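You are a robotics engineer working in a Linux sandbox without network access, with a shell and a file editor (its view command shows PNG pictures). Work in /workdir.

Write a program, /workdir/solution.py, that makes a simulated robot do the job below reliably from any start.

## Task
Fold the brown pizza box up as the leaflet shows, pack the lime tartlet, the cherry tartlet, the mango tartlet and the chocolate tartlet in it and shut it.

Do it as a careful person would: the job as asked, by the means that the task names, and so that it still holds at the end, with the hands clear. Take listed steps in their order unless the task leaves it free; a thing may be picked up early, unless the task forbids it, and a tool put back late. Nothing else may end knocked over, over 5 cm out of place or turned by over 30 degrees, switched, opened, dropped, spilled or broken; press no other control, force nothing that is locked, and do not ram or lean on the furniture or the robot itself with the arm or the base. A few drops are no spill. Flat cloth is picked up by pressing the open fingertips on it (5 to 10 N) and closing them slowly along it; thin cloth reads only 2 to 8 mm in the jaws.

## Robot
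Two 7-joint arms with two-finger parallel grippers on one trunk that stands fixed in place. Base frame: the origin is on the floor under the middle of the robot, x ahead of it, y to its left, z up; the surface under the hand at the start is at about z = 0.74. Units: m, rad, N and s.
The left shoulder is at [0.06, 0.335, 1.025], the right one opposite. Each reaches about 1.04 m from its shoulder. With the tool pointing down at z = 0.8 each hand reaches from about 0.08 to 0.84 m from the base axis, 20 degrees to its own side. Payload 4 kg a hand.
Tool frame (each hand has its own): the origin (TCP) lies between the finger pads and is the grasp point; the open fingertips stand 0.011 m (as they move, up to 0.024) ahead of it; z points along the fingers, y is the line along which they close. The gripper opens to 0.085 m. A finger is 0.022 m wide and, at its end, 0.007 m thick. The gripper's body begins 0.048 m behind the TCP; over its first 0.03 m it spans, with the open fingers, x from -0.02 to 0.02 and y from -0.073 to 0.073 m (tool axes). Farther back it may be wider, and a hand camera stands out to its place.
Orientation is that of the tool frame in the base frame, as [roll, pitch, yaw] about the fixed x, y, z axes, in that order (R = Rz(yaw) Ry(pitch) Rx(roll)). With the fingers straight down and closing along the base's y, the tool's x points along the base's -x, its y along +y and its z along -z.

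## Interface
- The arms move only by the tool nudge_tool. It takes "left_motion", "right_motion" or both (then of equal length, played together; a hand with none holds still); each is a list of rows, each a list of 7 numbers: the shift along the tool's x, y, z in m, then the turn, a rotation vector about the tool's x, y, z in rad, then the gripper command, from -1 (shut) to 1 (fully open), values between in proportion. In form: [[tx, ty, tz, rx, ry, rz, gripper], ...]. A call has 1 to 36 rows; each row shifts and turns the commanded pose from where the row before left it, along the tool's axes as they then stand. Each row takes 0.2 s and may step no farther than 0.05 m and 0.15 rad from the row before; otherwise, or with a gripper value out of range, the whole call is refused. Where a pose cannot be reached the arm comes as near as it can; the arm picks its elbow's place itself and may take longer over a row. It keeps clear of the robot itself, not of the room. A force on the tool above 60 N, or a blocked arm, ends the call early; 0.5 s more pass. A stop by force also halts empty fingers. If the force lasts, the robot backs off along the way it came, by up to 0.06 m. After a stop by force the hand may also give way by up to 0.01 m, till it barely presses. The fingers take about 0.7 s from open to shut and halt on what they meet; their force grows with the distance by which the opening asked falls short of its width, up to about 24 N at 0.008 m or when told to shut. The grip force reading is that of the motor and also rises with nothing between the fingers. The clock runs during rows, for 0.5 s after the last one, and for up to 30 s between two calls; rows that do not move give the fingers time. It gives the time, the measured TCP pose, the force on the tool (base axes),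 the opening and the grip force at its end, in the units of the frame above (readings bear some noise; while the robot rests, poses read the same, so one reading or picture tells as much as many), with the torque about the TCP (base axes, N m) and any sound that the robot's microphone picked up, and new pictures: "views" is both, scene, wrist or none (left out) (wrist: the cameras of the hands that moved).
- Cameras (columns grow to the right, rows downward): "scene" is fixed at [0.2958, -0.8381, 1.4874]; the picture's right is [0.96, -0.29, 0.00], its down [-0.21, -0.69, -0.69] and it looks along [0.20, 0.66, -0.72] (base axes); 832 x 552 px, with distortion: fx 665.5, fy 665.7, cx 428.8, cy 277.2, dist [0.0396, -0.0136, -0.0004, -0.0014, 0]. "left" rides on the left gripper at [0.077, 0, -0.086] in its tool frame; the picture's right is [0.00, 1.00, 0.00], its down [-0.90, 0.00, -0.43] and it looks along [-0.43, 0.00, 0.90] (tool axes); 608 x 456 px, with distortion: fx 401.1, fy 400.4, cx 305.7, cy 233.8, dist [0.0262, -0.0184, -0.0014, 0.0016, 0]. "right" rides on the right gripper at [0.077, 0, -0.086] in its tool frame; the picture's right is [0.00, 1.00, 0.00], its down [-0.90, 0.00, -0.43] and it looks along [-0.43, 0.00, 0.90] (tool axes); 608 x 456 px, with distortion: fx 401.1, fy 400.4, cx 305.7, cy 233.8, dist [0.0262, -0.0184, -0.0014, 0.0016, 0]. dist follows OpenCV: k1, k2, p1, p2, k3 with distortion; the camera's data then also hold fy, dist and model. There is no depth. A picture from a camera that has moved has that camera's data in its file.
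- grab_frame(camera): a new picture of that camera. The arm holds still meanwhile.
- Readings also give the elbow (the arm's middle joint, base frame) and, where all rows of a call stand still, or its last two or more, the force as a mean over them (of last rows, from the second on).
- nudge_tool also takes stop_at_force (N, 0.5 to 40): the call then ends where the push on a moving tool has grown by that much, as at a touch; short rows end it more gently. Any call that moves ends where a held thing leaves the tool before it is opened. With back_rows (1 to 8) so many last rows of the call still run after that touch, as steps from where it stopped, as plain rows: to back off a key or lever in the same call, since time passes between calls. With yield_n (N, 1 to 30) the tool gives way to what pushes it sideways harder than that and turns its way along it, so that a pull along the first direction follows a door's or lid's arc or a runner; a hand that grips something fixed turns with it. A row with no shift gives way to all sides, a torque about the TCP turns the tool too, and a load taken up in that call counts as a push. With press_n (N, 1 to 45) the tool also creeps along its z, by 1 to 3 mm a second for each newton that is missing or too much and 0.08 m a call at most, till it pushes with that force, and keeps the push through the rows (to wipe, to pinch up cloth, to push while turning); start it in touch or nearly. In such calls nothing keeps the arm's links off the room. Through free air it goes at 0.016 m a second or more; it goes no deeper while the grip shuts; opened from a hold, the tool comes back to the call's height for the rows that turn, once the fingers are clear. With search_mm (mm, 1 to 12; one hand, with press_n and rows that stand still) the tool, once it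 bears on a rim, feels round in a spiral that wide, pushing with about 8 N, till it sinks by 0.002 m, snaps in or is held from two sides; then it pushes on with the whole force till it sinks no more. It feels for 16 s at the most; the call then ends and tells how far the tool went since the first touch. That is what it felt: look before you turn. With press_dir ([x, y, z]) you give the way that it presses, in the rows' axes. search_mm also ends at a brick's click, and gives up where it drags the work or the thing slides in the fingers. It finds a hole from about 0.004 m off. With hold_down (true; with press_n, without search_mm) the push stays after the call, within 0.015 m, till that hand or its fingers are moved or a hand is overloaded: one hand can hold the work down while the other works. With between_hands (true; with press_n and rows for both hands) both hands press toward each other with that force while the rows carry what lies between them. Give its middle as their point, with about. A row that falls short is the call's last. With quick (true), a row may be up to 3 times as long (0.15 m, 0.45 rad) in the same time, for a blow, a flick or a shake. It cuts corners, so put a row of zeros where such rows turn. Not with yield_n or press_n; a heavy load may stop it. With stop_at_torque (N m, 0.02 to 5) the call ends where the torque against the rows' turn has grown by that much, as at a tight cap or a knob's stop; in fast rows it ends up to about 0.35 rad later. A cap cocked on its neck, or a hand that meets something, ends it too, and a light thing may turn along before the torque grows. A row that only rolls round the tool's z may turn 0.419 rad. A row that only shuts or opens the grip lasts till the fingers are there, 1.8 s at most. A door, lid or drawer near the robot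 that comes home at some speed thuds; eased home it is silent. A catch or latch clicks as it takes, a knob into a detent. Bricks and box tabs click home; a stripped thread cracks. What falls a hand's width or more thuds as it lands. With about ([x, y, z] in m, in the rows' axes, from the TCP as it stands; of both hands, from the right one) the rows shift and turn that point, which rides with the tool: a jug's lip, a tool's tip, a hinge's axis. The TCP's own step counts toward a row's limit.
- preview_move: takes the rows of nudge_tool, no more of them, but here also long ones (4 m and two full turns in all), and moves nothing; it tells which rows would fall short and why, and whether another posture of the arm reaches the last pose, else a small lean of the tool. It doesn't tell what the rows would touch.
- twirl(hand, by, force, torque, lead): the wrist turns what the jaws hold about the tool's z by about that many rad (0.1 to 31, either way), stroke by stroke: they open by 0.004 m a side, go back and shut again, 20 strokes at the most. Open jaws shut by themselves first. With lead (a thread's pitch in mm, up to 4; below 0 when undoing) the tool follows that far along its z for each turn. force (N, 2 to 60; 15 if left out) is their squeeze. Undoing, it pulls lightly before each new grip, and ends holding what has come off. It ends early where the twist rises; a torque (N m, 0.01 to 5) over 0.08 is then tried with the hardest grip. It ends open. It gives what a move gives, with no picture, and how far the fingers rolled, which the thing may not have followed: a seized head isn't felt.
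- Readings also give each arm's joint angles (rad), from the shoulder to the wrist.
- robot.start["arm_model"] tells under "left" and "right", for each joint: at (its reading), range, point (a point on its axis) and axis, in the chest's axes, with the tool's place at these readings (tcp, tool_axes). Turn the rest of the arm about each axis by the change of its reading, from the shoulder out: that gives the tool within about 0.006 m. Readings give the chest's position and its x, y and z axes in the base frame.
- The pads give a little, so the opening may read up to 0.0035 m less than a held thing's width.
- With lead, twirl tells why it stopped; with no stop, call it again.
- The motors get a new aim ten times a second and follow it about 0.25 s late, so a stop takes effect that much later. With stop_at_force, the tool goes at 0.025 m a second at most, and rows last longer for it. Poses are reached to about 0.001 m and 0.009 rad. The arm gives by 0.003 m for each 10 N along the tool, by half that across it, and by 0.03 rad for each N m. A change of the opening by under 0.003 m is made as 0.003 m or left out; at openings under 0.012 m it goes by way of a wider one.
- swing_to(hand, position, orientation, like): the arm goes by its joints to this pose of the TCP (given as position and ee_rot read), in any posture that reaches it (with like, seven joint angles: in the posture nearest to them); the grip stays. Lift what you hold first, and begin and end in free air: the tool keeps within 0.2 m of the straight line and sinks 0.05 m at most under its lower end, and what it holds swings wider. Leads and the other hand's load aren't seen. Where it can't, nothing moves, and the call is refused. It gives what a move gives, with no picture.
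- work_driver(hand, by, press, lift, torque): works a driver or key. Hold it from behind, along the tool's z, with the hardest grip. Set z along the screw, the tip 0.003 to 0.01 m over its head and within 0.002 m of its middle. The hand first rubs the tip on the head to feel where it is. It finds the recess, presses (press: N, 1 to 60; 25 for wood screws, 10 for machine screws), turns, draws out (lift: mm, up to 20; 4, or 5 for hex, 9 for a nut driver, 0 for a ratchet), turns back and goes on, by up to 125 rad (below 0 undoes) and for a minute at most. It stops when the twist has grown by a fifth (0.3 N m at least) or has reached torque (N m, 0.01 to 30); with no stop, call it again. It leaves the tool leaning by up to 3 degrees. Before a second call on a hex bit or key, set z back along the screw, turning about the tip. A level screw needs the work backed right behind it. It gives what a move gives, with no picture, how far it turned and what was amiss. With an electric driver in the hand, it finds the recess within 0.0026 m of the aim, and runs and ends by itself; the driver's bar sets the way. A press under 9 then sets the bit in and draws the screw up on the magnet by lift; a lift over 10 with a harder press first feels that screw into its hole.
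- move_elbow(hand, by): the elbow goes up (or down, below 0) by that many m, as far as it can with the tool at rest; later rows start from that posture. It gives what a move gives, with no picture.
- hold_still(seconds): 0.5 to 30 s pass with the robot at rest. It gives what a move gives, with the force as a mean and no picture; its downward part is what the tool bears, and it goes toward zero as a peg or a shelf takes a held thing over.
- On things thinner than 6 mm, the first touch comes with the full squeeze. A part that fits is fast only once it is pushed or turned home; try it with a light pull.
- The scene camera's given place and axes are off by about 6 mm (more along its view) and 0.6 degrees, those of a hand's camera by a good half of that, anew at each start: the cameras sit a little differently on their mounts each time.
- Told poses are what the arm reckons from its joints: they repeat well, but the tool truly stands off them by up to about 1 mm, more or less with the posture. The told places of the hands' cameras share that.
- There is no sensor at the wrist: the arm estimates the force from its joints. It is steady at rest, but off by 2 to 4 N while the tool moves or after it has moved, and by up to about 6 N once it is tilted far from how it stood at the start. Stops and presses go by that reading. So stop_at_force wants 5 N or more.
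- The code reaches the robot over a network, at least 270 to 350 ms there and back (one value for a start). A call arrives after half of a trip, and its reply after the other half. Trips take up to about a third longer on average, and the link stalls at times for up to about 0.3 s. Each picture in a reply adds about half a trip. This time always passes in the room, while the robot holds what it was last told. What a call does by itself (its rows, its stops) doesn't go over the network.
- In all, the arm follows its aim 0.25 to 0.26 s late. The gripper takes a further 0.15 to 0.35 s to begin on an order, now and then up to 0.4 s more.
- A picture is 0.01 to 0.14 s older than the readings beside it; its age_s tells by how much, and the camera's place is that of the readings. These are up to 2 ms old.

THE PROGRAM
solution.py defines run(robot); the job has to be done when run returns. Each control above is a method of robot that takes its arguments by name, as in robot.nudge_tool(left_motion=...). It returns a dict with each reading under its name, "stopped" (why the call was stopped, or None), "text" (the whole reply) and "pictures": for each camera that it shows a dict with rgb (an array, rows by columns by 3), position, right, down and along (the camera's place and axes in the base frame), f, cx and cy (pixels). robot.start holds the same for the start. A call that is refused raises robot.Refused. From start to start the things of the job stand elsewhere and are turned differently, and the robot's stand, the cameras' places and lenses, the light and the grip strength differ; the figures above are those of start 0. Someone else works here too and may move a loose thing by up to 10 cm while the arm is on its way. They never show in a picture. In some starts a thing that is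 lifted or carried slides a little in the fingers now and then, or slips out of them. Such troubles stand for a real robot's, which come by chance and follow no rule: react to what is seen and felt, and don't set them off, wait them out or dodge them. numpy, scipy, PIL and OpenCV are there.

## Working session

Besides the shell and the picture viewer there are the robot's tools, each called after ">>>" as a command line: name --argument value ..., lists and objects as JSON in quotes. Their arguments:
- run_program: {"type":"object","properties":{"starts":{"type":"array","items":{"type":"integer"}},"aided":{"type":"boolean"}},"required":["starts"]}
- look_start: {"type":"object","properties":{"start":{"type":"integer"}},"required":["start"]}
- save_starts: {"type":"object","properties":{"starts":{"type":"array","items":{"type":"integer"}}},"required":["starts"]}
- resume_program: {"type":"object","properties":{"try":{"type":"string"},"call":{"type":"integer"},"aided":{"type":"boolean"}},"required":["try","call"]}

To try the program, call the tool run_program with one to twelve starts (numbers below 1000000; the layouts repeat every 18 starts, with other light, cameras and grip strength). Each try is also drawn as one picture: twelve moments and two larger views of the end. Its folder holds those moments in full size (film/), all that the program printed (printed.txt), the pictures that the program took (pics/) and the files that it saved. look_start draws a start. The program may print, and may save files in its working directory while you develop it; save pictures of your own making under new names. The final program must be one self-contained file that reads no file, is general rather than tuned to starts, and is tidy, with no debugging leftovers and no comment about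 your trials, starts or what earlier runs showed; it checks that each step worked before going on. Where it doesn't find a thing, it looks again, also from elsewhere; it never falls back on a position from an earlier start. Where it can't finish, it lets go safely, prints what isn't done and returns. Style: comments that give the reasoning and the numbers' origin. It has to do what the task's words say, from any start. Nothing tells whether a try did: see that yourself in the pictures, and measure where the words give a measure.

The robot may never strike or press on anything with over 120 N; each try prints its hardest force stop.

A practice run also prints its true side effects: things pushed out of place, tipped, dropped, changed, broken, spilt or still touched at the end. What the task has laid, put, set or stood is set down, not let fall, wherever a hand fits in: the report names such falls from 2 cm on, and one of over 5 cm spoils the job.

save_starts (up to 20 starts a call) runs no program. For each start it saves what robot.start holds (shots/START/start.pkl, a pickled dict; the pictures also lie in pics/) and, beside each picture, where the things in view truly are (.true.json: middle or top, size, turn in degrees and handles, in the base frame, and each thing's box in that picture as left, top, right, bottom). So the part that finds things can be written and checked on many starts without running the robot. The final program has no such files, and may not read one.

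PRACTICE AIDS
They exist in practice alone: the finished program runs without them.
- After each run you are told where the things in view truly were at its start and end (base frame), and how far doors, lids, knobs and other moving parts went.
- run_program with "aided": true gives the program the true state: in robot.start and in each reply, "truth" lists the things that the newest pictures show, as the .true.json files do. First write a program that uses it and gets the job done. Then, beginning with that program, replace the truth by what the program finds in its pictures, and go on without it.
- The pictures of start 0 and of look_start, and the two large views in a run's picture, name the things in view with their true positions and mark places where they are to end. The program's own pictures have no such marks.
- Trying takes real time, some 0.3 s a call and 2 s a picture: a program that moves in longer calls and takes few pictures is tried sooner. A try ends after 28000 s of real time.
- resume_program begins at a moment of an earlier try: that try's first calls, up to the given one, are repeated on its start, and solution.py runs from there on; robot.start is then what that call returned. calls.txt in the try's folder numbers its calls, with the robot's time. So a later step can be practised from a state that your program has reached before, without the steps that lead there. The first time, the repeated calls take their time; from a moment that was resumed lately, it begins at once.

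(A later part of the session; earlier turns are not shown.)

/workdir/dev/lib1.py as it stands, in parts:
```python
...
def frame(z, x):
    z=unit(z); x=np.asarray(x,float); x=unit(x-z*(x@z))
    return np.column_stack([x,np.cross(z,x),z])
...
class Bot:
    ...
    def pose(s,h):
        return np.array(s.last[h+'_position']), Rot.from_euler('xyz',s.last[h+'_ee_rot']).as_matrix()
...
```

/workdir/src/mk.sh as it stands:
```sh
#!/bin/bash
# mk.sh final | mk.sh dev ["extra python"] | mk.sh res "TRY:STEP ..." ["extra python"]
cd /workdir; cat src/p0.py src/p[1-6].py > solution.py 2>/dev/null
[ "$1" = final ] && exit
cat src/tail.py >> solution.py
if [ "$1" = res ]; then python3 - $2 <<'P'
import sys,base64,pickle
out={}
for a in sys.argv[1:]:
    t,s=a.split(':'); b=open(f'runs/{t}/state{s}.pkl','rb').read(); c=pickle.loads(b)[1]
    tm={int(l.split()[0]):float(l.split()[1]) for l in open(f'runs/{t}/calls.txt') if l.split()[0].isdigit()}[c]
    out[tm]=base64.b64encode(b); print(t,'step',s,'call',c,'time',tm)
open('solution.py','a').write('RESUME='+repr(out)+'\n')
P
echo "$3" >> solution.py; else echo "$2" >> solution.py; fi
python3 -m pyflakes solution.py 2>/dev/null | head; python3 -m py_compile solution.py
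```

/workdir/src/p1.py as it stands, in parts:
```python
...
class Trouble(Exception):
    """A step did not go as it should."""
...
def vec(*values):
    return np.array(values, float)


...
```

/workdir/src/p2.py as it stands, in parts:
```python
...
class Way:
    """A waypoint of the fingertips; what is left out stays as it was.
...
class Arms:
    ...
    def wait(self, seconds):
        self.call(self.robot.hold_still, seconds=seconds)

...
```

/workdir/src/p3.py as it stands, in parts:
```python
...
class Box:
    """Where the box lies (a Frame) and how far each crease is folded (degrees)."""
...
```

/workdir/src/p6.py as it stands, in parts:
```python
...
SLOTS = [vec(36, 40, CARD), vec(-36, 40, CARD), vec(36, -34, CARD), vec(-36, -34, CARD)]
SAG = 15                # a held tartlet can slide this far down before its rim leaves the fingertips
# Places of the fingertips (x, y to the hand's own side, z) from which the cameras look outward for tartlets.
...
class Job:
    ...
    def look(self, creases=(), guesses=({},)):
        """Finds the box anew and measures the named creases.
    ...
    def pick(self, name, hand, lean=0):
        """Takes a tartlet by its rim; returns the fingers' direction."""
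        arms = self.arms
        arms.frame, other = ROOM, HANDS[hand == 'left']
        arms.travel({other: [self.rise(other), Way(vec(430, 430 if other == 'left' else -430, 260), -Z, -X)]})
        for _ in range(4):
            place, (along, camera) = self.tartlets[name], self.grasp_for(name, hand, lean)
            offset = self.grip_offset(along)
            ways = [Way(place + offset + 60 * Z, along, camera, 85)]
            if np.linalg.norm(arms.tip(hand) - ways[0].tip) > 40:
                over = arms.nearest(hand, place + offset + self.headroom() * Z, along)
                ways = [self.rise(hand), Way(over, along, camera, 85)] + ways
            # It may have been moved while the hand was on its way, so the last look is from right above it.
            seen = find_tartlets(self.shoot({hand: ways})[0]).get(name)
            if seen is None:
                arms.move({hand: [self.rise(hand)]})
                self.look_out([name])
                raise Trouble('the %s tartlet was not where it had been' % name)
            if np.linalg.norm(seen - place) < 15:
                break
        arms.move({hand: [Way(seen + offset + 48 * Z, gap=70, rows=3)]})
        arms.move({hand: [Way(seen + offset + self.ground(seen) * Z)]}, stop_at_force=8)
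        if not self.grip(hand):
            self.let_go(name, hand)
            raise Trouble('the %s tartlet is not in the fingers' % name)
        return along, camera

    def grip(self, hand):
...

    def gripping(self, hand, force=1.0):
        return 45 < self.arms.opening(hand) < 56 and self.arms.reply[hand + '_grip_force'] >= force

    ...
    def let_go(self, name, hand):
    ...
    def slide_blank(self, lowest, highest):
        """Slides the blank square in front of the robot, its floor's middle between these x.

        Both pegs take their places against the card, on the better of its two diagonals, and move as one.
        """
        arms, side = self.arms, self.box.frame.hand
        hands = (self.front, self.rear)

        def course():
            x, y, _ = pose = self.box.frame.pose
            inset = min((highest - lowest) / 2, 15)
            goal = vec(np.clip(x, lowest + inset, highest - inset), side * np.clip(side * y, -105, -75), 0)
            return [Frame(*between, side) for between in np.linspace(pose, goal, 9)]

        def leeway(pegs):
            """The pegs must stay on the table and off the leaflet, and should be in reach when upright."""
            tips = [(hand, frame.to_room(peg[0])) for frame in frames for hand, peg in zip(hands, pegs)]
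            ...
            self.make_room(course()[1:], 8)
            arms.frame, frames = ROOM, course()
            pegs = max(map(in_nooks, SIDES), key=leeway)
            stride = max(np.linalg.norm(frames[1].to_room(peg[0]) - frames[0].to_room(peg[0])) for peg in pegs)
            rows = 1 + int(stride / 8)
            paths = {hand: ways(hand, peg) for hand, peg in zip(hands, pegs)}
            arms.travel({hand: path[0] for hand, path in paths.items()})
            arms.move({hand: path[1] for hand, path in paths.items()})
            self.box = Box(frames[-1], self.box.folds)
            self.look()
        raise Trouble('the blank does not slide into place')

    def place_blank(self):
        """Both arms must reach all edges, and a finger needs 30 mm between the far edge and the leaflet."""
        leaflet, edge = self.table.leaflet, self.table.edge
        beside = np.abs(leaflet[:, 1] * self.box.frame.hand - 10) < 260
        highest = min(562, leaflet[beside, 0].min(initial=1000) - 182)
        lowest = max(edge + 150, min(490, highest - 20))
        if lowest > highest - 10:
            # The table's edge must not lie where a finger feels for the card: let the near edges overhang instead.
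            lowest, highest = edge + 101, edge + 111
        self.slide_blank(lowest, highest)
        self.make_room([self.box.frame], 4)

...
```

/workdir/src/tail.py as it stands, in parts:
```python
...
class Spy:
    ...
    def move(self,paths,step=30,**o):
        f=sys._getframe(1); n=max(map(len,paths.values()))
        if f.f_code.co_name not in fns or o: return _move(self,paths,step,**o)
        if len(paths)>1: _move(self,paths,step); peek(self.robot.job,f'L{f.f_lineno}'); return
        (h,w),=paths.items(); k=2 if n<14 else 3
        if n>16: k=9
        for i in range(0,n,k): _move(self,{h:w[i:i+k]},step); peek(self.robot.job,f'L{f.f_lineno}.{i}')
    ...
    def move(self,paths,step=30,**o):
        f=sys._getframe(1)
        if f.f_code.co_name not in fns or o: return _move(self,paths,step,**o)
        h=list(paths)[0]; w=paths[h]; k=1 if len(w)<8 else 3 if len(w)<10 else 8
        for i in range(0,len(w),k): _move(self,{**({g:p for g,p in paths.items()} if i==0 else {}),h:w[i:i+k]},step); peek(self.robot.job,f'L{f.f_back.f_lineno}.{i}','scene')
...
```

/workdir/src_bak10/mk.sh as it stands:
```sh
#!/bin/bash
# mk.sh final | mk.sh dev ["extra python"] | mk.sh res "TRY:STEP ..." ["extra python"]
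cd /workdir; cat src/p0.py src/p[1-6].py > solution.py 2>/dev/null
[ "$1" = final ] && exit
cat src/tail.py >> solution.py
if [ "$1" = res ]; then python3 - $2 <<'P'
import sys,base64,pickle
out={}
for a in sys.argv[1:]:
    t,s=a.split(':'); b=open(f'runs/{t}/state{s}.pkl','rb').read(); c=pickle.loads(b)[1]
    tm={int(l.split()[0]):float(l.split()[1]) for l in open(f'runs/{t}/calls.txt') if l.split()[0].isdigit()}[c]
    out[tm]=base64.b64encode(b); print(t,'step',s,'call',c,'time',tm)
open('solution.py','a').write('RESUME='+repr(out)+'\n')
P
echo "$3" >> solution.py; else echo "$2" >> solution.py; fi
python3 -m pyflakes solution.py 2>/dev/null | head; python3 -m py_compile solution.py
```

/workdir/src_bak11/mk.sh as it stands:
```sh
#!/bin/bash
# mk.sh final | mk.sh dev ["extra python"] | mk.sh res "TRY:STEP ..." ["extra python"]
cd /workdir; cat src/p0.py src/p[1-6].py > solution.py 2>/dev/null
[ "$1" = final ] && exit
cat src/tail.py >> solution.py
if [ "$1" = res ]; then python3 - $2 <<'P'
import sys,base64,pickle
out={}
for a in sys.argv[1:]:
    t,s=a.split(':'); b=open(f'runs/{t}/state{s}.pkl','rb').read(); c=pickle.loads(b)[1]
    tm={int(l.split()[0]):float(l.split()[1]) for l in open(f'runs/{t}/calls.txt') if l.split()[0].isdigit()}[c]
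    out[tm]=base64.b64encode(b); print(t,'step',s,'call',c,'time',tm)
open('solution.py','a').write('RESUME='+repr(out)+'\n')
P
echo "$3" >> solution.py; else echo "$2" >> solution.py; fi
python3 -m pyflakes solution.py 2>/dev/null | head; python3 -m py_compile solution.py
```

>>> run_program --starts '[198,210,202,205]' --aided true

```text
start 198: the program ran to its end; ended at 390 s after 189 calls; force stops 0; side effects: none; picture: runs/093_start198/film.png
truly, at the start (base frame, m): brown pizza box middle [0.473, -0.071, 0.741], turned 163.0 degrees; lime tartlet middle [0.546, 0.23, 0.755], turned 13.0 degrees; brown pizza box inside top [0.473, -0.073, 0.743], turned 163.0 degrees; cherry tartlet middle [0.511, -0.523, 0.755], turned -168.0 degrees; mango tartlet middle [0.749, 0.186, 0.755], turned -150.0 degrees; chocolate tartlet middle [0.661, -0.372, 0.755], turned 172.0 degrees; brown pizza box left lid wing middle [0.505, -0.325, 0.741], turned to 0.0 degrees (shut 90.0, open 0.0); brown pizza box lid middle [0.407, -0.293, 0.741], turned to 0.0 degrees (shut 90.0, open 0.0); brown pizza box back wall middle [0.439, -0.185, 0.741], turned to -0.0 degrees (shut 90.0, open 0.0); brown pizza box right front ear middle [0.399, 0.076, 0.741], turned to 0.0 degrees (shut 90.0, open 0.0); brown pizza box left back ear middle [0.548, -0.216, 0.741], turned to 0.0 degrees (shut 90.0, open 0.0); brown pizza box inner wall middle [0.521, 0.089, 0.741], turned to 0.0 degrees (shut 90.0, open 0.0); brown pizza box wall top middle [0.514, 0.066, 0.741], turned to 0.0 degrees (shut 90.0, open 0.0); brown pizza box front wall middle [0.507, 0.042, 0.741], turned to -0.0 degrees (shut 90.0, open 0.0); brown pizza box lid flap middle [0.376, -0.397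, 0.741], turned to 0.0 degrees (shut 90.0, open 0.0); brown pizza box right lid wing middle [0.307, -0.266, 0.741], turned to 0.0 degrees (shut 90.0, open 0.0)
truly, at the end (base frame, m): brown pizza box middle [0.473, -0.071, 0.741], turned 163.0 degrees; lime tartlet middle [0.547, 0.232, 0.755], turned 11.0 degrees; cherry tartlet middle [0.513, -0.515, 0.755], turned -169.0 degrees; mango tartlet middle [0.75, 0.189, 0.755], turned -146.0 degrees; chocolate tartlet middle [0.661, -0.37, 0.755], turned 169.0 degrees; brown pizza box left lid wing middle [0.505, -0.325, 0.741], turned to 0.0 degrees (shut 90.0, open 0.0); brown pizza box left back ear middle [0.548, -0.216, 0.741], turned to 0.0 degrees (shut 90.0, open 0.0); brown pizza box lid middle [0.407, -0.293, 0.741], turned to 0.0 degrees (shut 90.0, open 0.0); brown pizza box left side middle [0.582, -0.104, 0.741], turned to 0.0 degrees (shut 90.0, open 0.0); brown pizza box lid flap middle [0.376, -0.397, 0.741], turned to 0.0 degrees (shut 90.0, open 0.0); brown pizza box back wall middle [0.439, -0.185, 0.741], turned to -0.0 degrees (shut 90.0, open 0.0); box leaflet middle [0.872, -0.102, 0.873], turned -85.0 degrees; brown pizza box right lid wing middle [0.307, -0.266, 0.741], turned to 0.0 degrees (shut 90.0, open 0.0); brown pizza box left front ear middle [0.616, 0.012, 0.741], turned to -0.0 degrees (shut 90.0, open 0.0); brown pizza box inner wall middle [0.521, 0.089, 0.741], turned to 0.0 degrees (shut 90.0, open 0.0); brown pizza box right front ear middle [0.399, 0.076, 0.741], turned to 0.0 degrees (shut 90.0, open 0.0)
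truly, parts that move: brown pizza box left lid wing turns from 90 (shut) to 0 (open) degrees: 0 at the start, 0 to 0 on the way, 0 at the end; brown pizza box lid turns from 90 (shut) to 0 (open) degrees: 0 at the start, 0 to 0 on the way, 0 at the end; brown pizza box back wall turns from 90 (shut) to 0 (open) degrees: -0 at the start, -0 to -0 on the way, -0 at the end; brown pizza box right front ear turns from 90 (shut) to 0 (open) degrees: 0 at the start, 0 to 0 on the way, 0 at the end; brown pizza box left back ear turns from 90 (shut) to 0 (open) degrees: 0 at the start, 0 to 0 on the way, 0 at the end; brown pizza box inner wall turns from 90 (shut) to 0 (open) degrees: 0 at the start, 0 to 0 on the way, 0 at the end; brown pizza box wall top turns from 90 (shut) to 0 (open) degrees: 0 at the start, 0 to 0 on the way, 0 at the end; brown pizza box front wall turns from 90 (shut) to 0 (open) degrees: -0 at the start, -0 to -0 on the way, -0 at the end
[3] PLAN mix
[43] li 60-48:50.8/6.3 70-49:51.2/4.3 55-49:51.2/3.6 55-49:50.8/5.0 70-49:51.2/3.9 60-49:50.8/6.1 60-48:50.8/6.7 70-48:50.8/6.6 70-48:50.8/6.4 55-48:50.8/6.8 60-49:50.8/4.3 55-48:50.8/5.4
[50]    lift 50.8/5.6 50.8/5.6 50.8/5.5  [0.054, 0.054, 0.03] 0
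[90] ch 55-48:50.2/3.8 60-48:!50>50.2/4.5 60-49:50.5/2.8 55-49:50.5/2.7 70-49:50.5/2.9 55-48:50.2/4.3 70-49:50.5/2.9 60-48:50.2/4.7 70-48:50.2/4.3 55-49:50.5/3.3 60-49:50.5/2.4 70-48:50.2/4.4
[96]    lift 50.2/4.6 50.2/4.4 50.2/4.1  [0.054, 0.054, 0.03] 0
[136] ma 70-49:50.8/3.1 60-48:50.5/3.8 60-49:!51>50.5/3.5 70-49:50.5/3.5 55-48:50.2/4.4 55-49:!57>50.5/2.4 55-48:50.2/4.4 70-48:50.2/4.0 70-48:49.5/4.5 55-49:50.5/3.1 60-48:50.2/3.7 60-49:!48>50.2/1.7
[142]    lift 50.2/1.6 50.2/1.9 50.2/2.2  [0.054, 0.054, 0.03] 0
[182] ch 55-48:52.1/12.2 55-48:52.1/12.2 60-48:52.1/9.7 55-49:52.1/6.6 70-48:51.5/9.1 60-48:52.1/9.6 70-49:52.1/6.4 60-49:52.1/6.8 55-49:52.1/6.1 70-49:52.1/6.1 70-48:52.1/8.8 60-49:52.1/7.4
[189]    lift 52.1/7.2 52.1/6.6 52.1/6.8  [0.054, 0.054, 0.03] 0

start 210: the program ran to its end; ended at 374 s after 189 calls; force stops 0; side effects: none; picture: runs/093_start210/film.png
truly, at the start (base frame, m): brown pizza box middle [0.578, -0.032, 0.741], turned -14.0 degrees; lime tartlet middle [0.674, 0.386, 0.755], turned -102.0 degrees; brown pizza box inside top [0.578, -0.03, 0.743], turned -14.0 degrees; cherry tartlet middle [0.436, -0.38, 0.755], turned -177.0 degrees; mango tartlet middle [0.439, 0.305, 0.755], turned 88.0 degrees; chocolate tartlet middle [0.607, -0.449, 0.755], turned -84.0 degrees; brown pizza box left lid wing middle [0.533, 0.22, 0.741], turned to 0.0 degrees (shut 90.0, open 0.0); brown pizza box left back ear middle [0.496, 0.109, 0.741], turned to 0.0 degrees (shut 90.0, open 0.0); brown pizza box inner wall middle [0.538, -0.195, 0.741], turned to 0.0 degrees (shut 90.0, open 0.0); brown pizza box wall top middle [0.544, -0.171, 0.741], turned to 0.0 degrees (shut 90.0, open 0.0); brown pizza box lid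 middle [0.633, 0.193, 0.741], turned to 0.0 degrees (shut 90.0, open 0.0); brown pizza box front wall middle [0.55, -0.147, 0.741], turned to -0.0 degrees (shut 90.0, open 0.0); brown pizza box left front ear middle [0.439, -0.122, 0.741], turned to -0.0 degrees (shut 90.0, open 0.0); brown pizza box back wall middle [0.606, 0.083, 0.741], turned to -0.0 degrees (shut 90.0, open 0.0); brown pizza box lid flap middle [0.659, 0.298, 0.741], turned to 0.0 degrees (shut 90.0, open 0.0); brown pizza box right front ear middle [0.659, -0.176, 0.741], turned to -0.0 degrees (shut 90.0, open 0.0)
truly, at the end (base frame, m): brown pizza box middle [0.578, -0.032, 0.741], turned -14.0 degrees; lime tartlet middle [0.677, 0.383, 0.755], turned -101.0 degrees; cherry tartlet middle [0.438, -0.38, 0.755], turned -169.0 degrees; mango tartlet middle [0.439, 0.303, 0.755], turned 82.0 degrees; chocolate tartlet middle [0.606, -0.448, 0.755], turned -79.0 degrees; brown pizza box inner wall middle [0.538, -0.195, 0.741], turned to 0.0 degrees (shut 90.0, open 0.0); brown pizza box right front ear middle [0.659, -0.176, 0.741], turned to -0.0 degrees (shut 90.0, open 0.0); brown pizza box wall top middle [0.544, -0.171, 0.741], turned to 0.0 degrees (shut 90.0, open 0.0); box leaflet middle [0.823, -0.228, 0.873], turned -93.0 degrees; brown pizza box front wall middle [0.55, -0.147, 0.741], turned to -0.0 degrees (shut 90.0, open 0.0); brown pizza box left lid wing middle [0.533, 0.22, 0.741], turned to 0.0 degrees (shut 90.0, open 0.0); brown pizza box left front ear middle [0.439, -0.122, 0.741], turned to -0.0 degrees (shut 90.0, open 0.0); brown pizza box lid flap middle [0.659, 0.298, 0.741], turned to 0.0 degrees (shut 90.0, open 0.0); brown pizza box right side middle [0.688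, -0.059, 0.741], turned to 0.0 degrees (shut 90.0, open 0.0); brown pizza box lid middle [0.633, 0.193, 0.741], turned to 0.0 degrees (shut 90.0, open 0.0)
truly, parts that move: brown pizza box left lid wing turns from 90 (shut) to 0 (open) degrees: 0 at the start, 0 to 0 on the way, 0 at the end; brown pizza box left back ear turns from 90 (shut) to 0 (open) degrees: 0 at the start, 0 to 0 on the way, 0 at the end; brown pizza box inner wall turns from 90 (shut) to 0 (open) degrees: 0 at the start, 0 to 0 on the way, 0 at the end; brown pizza box wall top turns from 90 (shut) to 0 (open) degrees: 0 at the start, 0 to 0 on the way, 0 at the end; brown pizza box lid turns from 90 (shut) to 0 (open) degrees: 0 at the start, 0 to 0 on the way, 0 at the end; brown pizza box front wall turns from 90 (shut) to 0 (open) degrees: -0 at the start, -0 to -0 on the way, -0 at the end; brown pizza box left front ear turns from 90 (shut) to 0 (open) degrees: -0 at the start, -0 to -0 on the way, -0 at the end; brown pizza box back wall turns from 90 (shut) to 0 (open) degrees: -0 at the start, -0 to -0 on the way, -0 at the end
[3] PLAN mix
[43] li 55-48:50.8/5.0 70-49:51.3/2.9 60-49:51.3/3.9 70-48:50.8/5.9 55-48:50.8/5.2 55-49:51.3/3.2 70-49:51.3/3.8 55-49:51.3/3.5 60-48:50.8/4.9 60-49:51.3/3.2 60-48:50.8/4.9 70-48:50.8/5.2
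[50]    lift 50.8/5.3 50.8/5.0 50.8/5.3  [0.054, 0.054, 0.03] 0
[90] ch 70-49:51.3/4.1 55-49:51.3/4.3 70-48:50.8/3.7 70-49:51.3/3.0 60-48:50.8/4.7 60-49:51.3/3.3 55-48:50.5/4.3 55-48:50.5/5.3 60-48:50.5/3.7 70-48:50.5/5.0 55-49:!51>50.8/3.3 60-49:50.8/1.9
[96]    lift 50.8/2.2 50.8/2.5 50.8/2.3  [0.054, 0.054, 0.03] 0
[136] ma 60-49:51.3/3.7 70-49:51.3/2.8 70-48:50.5/3.7 70-49:50.8/3.6 55-48:50.8/3.8 55-48:50.8/3.9 70-48:50.5/4.1 55-49:50.8/3.3 60-48:50.5/3.8 60-48:50.5/4.3 60-49:50.8/2.3 55-49:51.3/2.6
[143]    lift 50.8/2.8 50.8/2.2 50.8/2.8  [0.054, 0.054, 0.03] 0
[183] ch 55-48:52.5/9.6 55-49:52.8/5.7 60-49:52.5/6.9 60-49:52.5/5.7 55-49:52.5/5.7 70-48:51.9/8.0 70-49:51.9/6.0 70-49:51.9/5.6 60-48:51.9/7.7 60-48:51.9/7.9 70-48:51.9/7.9 55-48:51.9/7.2
[189]    lift 51.9/7.5 51.9/8.0 51.9/7.7  [0.054, 0.054, 0.03] 0

start 202: the program ran to its end; ended at 383 s after 190 calls; force stops 0; side effects: none; picture: runs/093_start202/film.png
truly, at the start (base frame, m): brown pizza box middle [0.507, -0.144, 0.741], turned 14.0 degrees; lime tartlet middle [0.624, 0.248, 0.755], turned -44.0 degrees; brown pizza box inside top [0.506, -0.142, 0.743], turned 14.0 degrees; cherry tartlet middle [0.565, -0.374, 0.755], turned -65.0 degrees; mango tartlet middle [0.834, 0.117, 0.755], turned -2.0 degrees; chocolate tartlet middle [0.689, -0.41, 0.755], turned 116.0 degrees; brown pizza box right lid wing middle [0.549, 0.109, 0.741], turned to 0.0 degrees (shut 90.0, open 0.0); brown pizza box lid middle [0.449, 0.08, 0.741], turned to -0.0 degrees (shut 90.0, open 0.0); brown pizza box left front ear middle [0.427, -0.288, 0.741], turned to 0.0 degrees (shut 90.0, open 0.0); brown pizza box lid flap middle [0.422, 0.185, 0.741], turned to 0.0 degrees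 (shut 90.0, open 0.0); brown pizza box wall top middle [0.543, -0.282, 0.741], turned to -0.0 degrees (shut 90.0, open 0.0); brown pizza box front wall middle [0.536, -0.258, 0.741], turned to -0.0 degrees (shut 90.0, open 0.0); brown pizza box inner wall middle [0.549, -0.306, 0.741], turned to 0.0 degrees (shut 90.0, open 0.0); brown pizza box right back ear middle [0.587, -0.002, 0.741], turned to 0.0 degrees (shut 90.0, open 0.0); brown pizza box back wall middle [0.477, -0.029, 0.741], turned to -0.0 degrees (shut 90.0, open 0.0); brown pizza box left side middle [0.397, -0.172, 0.741], turned to 0.0 degrees (shut 90.0, open 0.0)
truly, at the end (base frame, m): brown pizza box middle [0.507, -0.144, 0.741], turned 14.0 degrees; brown pizza box inside top [0.506, -0.142, 0.743], turned 14.0 degrees; cherry tartlet middle [0.565, -0.372, 0.755], turned -57.0 degrees; mango tartlet middle [0.829, 0.123, 0.755], turned -3.0 degrees; chocolate tartlet middle [0.689, -0.408, 0.755], turned 124.0 degrees; brown pizza box inner wall middle [0.549, -0.306, 0.741], turned to 0.0 degrees (shut 90.0, open 0.0); brown pizza box right front ear middle [0.646, -0.232, 0.741], turned to -0.0 degrees (shut 90.0, open 0.0); brown pizza box wall top middle [0.543, -0.282, 0.741], turned to -0.0 degrees (shut 90.0, open 0.0); brown pizza box front wall middle [0.536, -0.258, 0.741], turned to -0.0 degrees (shut 90.0, open 0.0); brown pizza box left front ear middle [0.427, -0.288, 0.741], turned to 0.0 degrees (shut 90.0, open 0.0); box leaflet middle [0.886, -0.164, 0.873], turned -86.0 degrees; brown pizza box right side middle [0.616, -0.115, 0.741], turned to 0.0 degrees (shut 90.0, open 0.0); brown pizza box lid flap middle [0.422, 0.185, 0.741], turned to 0.0 degrees (shut 90.0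, open 0.0); brown pizza box left side middle [0.397, -0.172, 0.741], turned to 0.0 degrees (shut 90.0, open 0.0); brown pizza box lid middle [0.449, 0.08, 0.741], turned to -0.0 degrees (shut 90.0, open 0.0); brown pizza box back wall middle [0.477, -0.029, 0.741], turned to -0.0 degrees (shut 90.0, open 0.0)
truly, parts that move: brown pizza box right lid wing turns from 90 (shut) to 0 (open) degrees: 0 at the start, 0 to 0 on the way, 0 at the end; brown pizza box lid turns from 90 (shut) to 0 (open) degrees: -0 at the start, -0 to -0 on the way, -0 at the end; brown pizza box left front ear turns from 90 (shut) to 0 (open) degrees: 0 at the start, 0 to 0 on the way, 0 at the end; brown pizza box lid flap turns from 90 (shut) to 0 (open) degrees: 0 at the start, 0 to 0 on the way, 0 at the end; brown pizza box wall top turns from 90 (shut) to 0 (open) degrees: -0 at the start, -0 to -0 on the way, -0 at the end; brown pizza box front wall turns from 90 (shut) to 0 (open) degrees: -0 at the start, -0 to -0 on the way, -0 at the end; brown pizza box inner wall turns from 90 (shut) to 0 (open) degrees: 0 at the start, 0 to 0 on the way, 0 at the end; brown pizza box right back ear turns from 90 (shut) to 0 (open) degrees: 0 at the start, 0 to 0 on the way, 0 at the end
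[4] PLAN mix
[44] li 60-48:51.7/5.6 70-48:51.7/6.1 60-48:51.9/5.4 55-49:51.9/4.9 70-49:51.9/4.2 60-49:51.9/4.7 70-49:51.9/3.9 60-49:51.9/4.2 55-48:51.9/4.9 55-48:51.9/5.0 55-49:51.9/4.0 70-48:51.7/5.8
[50]    lift 51.7/5.2 51.7/5.4 51.7/5.9  [0.054, 0.054, 0.03] 0
[90] ch 55-49:51.7/2.5 70-48:50.8/4.5 60-49:51.2/3.1 70-49:51.7/2.7 60-48:50.8/4.3 55-48:50.8/3.6 70-49:51.2/2.9 60-48:50.8/3.4 70-48:50.8/3.7 55-48:50.8/3.7 55-49:50.8/3.1 60-49:51.2/2.4
[97]    lift 50.8/2.3 51.2/2.2 50.8/2.8  [0.054, 0.054, 0.03] 0
[137] ma 60-48:51.2/4.1 55-48:51.2/3.9 55-49:51.7/3.2 70-49:51.2/3.1 70-49:51.7/3.0 55-49:51.2/3.1 55-48:51.2/4.7 70-48:51.2/4.2 60-48:51.2/3.7 60-49:51.7/2.7 70-48:50.8/4.1 60-49:51.2/3.6
[144]    lift 51.2/3.2 51.2/3.2 51.2/3.2  [0.054, 0.054, 0.03] 0
[184] ch 55-48:52.8/7.2 70-48:52.8/8.3 60-48:52.8/8.0 55-48:52.8/8.5 55-49:52.8/6.3 55-49:52.8/5.4 70-48:52.4/7.6 70-49:52.8/4.6 60-48:52.4/6.0 70-49:52.4/4.0 60-49:52.4/3.8 60-49:51.9/3.8
[190]    lift 51.9/4.4 51.9/3.9 51.9/4.0  [0.054, 0.054, 0.03] 0

start 205: the program ran to its end; ended at 381 s after 190 calls; force stops 0; side effects: none; picture: runs/093_start205/film.png
truly, at the start (base frame, m): brown pizza box middle [0.612, -0.091, 0.741], turned -18.0 degrees; lime tartlet middle [0.529, 0.313, 0.755], turned -98.0 degrees; brown pizza box inside top [0.612, -0.089, 0.743], turned -18.0 degrees; cherry tartlet middle [0.615, -0.412, 0.755], turned 63.0 degrees; mango tartlet middle [0.789, 0.321, 0.755], turned -4.0 degrees; chocolate tartlet middle [0.737, -0.52, 0.755], turned -149.0 degrees; brown pizza box inner wall middle [0.559, -0.25, 0.741], turned to 0.0 degrees (shut 90.0, open 0.0); brown pizza box left front ear middle [0.467, -0.17, 0.741], turned to 0.0 degrees (shut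 90.0, open 0.0); brown pizza box wall top middle [0.567, -0.227, 0.741], turned to 0.0 degrees (shut 90.0, open 0.0); brown pizza box left back ear middle [0.541, 0.056, 0.741], turned to 0.0 degrees (shut 90.0, open 0.0); brown pizza box front wall middle [0.575, -0.203, 0.741], turned to -0.0 degrees (shut 90.0, open 0.0); brown pizza box left lid wing middle [0.586, 0.164, 0.741], turned to 0.0 degrees (shut 90.0, open 0.0); brown pizza box left side middle [0.504, -0.056, 0.741], turned to 0.0 degrees (shut 90.0, open 0.0); brown pizza box right front ear middle [0.681, -0.241, 0.741], turned to 0.0 degrees (shut 90.0, open 0.0); brown pizza box back wall middle [0.649, 0.021, 0.741], turned to -0.0 degrees (shut 90.0, open 0.0); brown pizza box lid middle [0.684, 0.129, 0.741], turned to 0.0 degrees (shut 90.0, open 0.0)
truly, at the end (base frame, m): brown pizza box middle [0.612, -0.091, 0.741], turned -18.0 degrees; brown pizza box inside top [0.612, -0.089, 0.743], turned -18.0 degrees; cherry tartlet middle [0.617, -0.41, 0.755], turned 56.0 degrees; mango tartlet middle [0.788, 0.323, 0.755], turned -11.0 degrees; chocolate tartlet middle [0.734, -0.451, 0.755], turned -146.0 degrees; brown pizza box right front ear middle [0.681, -0.241, 0.741], turned to 0.0 degrees (shut 90.0, open 0.0); brown pizza box inner wall middle [0.559, -0.25, 0.741], turned to 0.0 degrees (shut 90.0, open 0.0); brown pizza box wall top middle [0.567, -0.227, 0.741], turned to 0.0 degrees (shut 90.0, open 0.0); brown pizza box front wall middle [0.575, -0.203, 0.741], turned to -0.0 degrees (shut 90.0, open 0.0); brown pizza box right side middle [0.719, -0.126, 0.741], turned to 0.0 degrees (shut 90.0, open 0.0); box leaflet middle [0.921, -0.121, 0.873], turned -96.0 degrees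; brown pizza box left front ear middle [0.467, -0.17, 0.741], turned to 0.0 degrees (shut 90.0, open 0.0); brown pizza box left lid wing middle [0.586, 0.164, 0.741], turned to 0.0 degrees (shut 90.0, open 0.0); brown pizza box lid flap middle [0.718, 0.232, 0.741], turned to 0.0 degrees (shut 90.0, open 0.0); brown pizza box right back ear middle [0.756, -0.015, 0.741], turned to 0.0 degrees (shut 90.0, open 0.0)
truly, parts that move: brown pizza box inner wall turns from 90 (shut) to 0 (open) degrees: 0 at the start, 0 to 0 on the way, 0 at the end; brown pizza box left front ear turns from 90 (shut) to 0 (open) degrees: 0 at the start, 0 to 0 on the way, 0 at the end; brown pizza box wall top turns from 90 (shut) to 0 (open) degrees: 0 at the start, 0 to 0 on the way, 0 at the end; brown pizza box left back ear turns from 90 (shut) to 0 (open) degrees: 0 at the start, 0 to 0 on the way, 0 at the end; brown pizza box front wall turns from 90 (shut) to 0 (open) degrees: -0 at the start, -0 to -0 on the way, -0 at the end; brown pizza box left lid wing turns from 90 (shut) to 0 (open) degrees: 0 at the start, 0 to 0 on the way, 0 at the end; brown pizza box left side turns from 90 (shut) to 0 (open) degrees: 0 at the start, 0 to 0 on the way, 0 at the end; brown pizza box right front ear turns from 90 (shut) to 0 (open) degrees: 0 at the start, 0 to 0 on the way, 0 at the end
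[3] PLAN mix
[43] li 60-48:50.7/6.4 70-48:50.7/8.0 70-49:50.7/5.0 60-49:50.7/5.1 55-49:50.7/4.8 60-48:50.7/6.1 55-49:50.7/5.0 55-48:50.7/6.6 70-48:50.4/6.5 55-48:50.7/6.2 70-49:50.7/4.8 60-49:50.7/5.1
[49]    lift 50.7/4.3 50.7/4.9 50.7/4.8  [0.054, 0.054, 0.03] 0
[89] ch 60-49:50.7/3.7 60-48:50.4/5.6 60-49:50.7/3.2 55-48:50.4/4.6 70-49:50.7/3.1 55-49:50.7/3.3 55-49:50.4/3.6 60-48:49.5/4.9 70-48:50.1/4.7 55-48:50.1/4.6 70-49:50.4/3.7 70-48:50.1/4.4
[95]    lift 50.1/5.0 50.1/5.0 50.1/5.0  [0.054, 0.054, 0.03] 0
[135] ma 60-49:51.3/3.6 60-48:50.4/5.7 55-48:50.7/4.6 55-49:50.7/4.9 55-48:50.4/6.1 60-48:50.4/5.4 70-49:50.7/3.6 60-49:50.7/3.9 70-48:50.1/4.8 55-49:50.7/3.4 70-49:50.4/3.2 70-48:50.1/5.5
[142]    lift 50.1/4.7 50.1/5.2 50.1/4.8  [0.054, 0.054, 0.03] 0
[183] ch 55-48:52.5/12.7 55-48:52.8/12.6 60-48:52.5/12.2 55-49:52.5/9.1 60-49:52.5/8.5 70-48:51.6/12.5 70-48:52.5/12.9 70-49:51.9/8.8 60-48:51.6/11.6 70-49:51.9/8.7 60-49:51.9/8.3 55-49:51.9/9.0
[190]    lift 51.9/8.5 51.9/9.0 51.9/8.5  [0.054, 0.054, 0.03] 0
```

```bash
cd /workdir; python3 - <<'E'
s=open('src/p6.py').read()
old=s[s.index("        if not self.grip(hand):"):s.index("    def gripping(")]
new='''        # Jaws that creep up to the soft pastry, or barely touch it, chatter and crush it. So they shut in one step.
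        for gap in (GRIPS[name], GRIPS[name] - 1.5):
            with suppress(Trouble):         # the first touch is at times taken for a lost grip
                arms.move({hand: [Way(gap=70, rows=4), Way(gap=gap, rows=4)]})
            arms.wait(0.8)
            if self.gripping(hand, 2):
                return along, camera
        self.let_go(name, hand)
        raise Trouble('the %s tartlet is not in the fingers' % name)

'''
s=s.replace(old,new)
old="SAG = 15  "
new='''# The rims are 52 to 53 mm across and differ in firmness. These openings give 3 to 6 N, while 7 N leave a dent.
GRIPS = {'lime': 49, 'cherry': 48, 'mango': 48, 'chocolate': 50}
SAG = 15  '''
assert s.count(old)==1; s=s.replace(old,new)
old='''        hands = (self.front, self.rear)

        def course():'''
new='''        hands, lag = (self.front, self.rear), 0

        def course():'''
assert old in s; s=s.replace(old,new)
old="goal = vec(np.clip(x, lowest + inset, highest - inset), side * np.clip(side * y, -105, -75), 0)"
new="goal = vec(np.clip(x, lowest + inset, highest - inset) - lag, side * np.clip(side * y, -105, -75), 0)"
assert old in s; s=s.replace(old,new)
old='''            self.box = Box(frames[-1], self.box.folds)
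            self.look()
'''
new=old+'''            # The blank has a few mm of play between the pegs, which the next round allows for.
            lag = np.clip(self.box.frame.pose[0] - frames[-1].pose[0], -7, 7)
'''
assert old in s; s=s.replace(old,new)
old="lowest, highest = edge + 101, edge + 111"
new="lowest, highest = edge + 101, edge + 113"
assert old in s; s=s.replace(old,new)
open('src/p6.py','w').write(s)
E
src/mk.sh dev; awk 'length>120' src/p*.py
```

```text
(no output)
```

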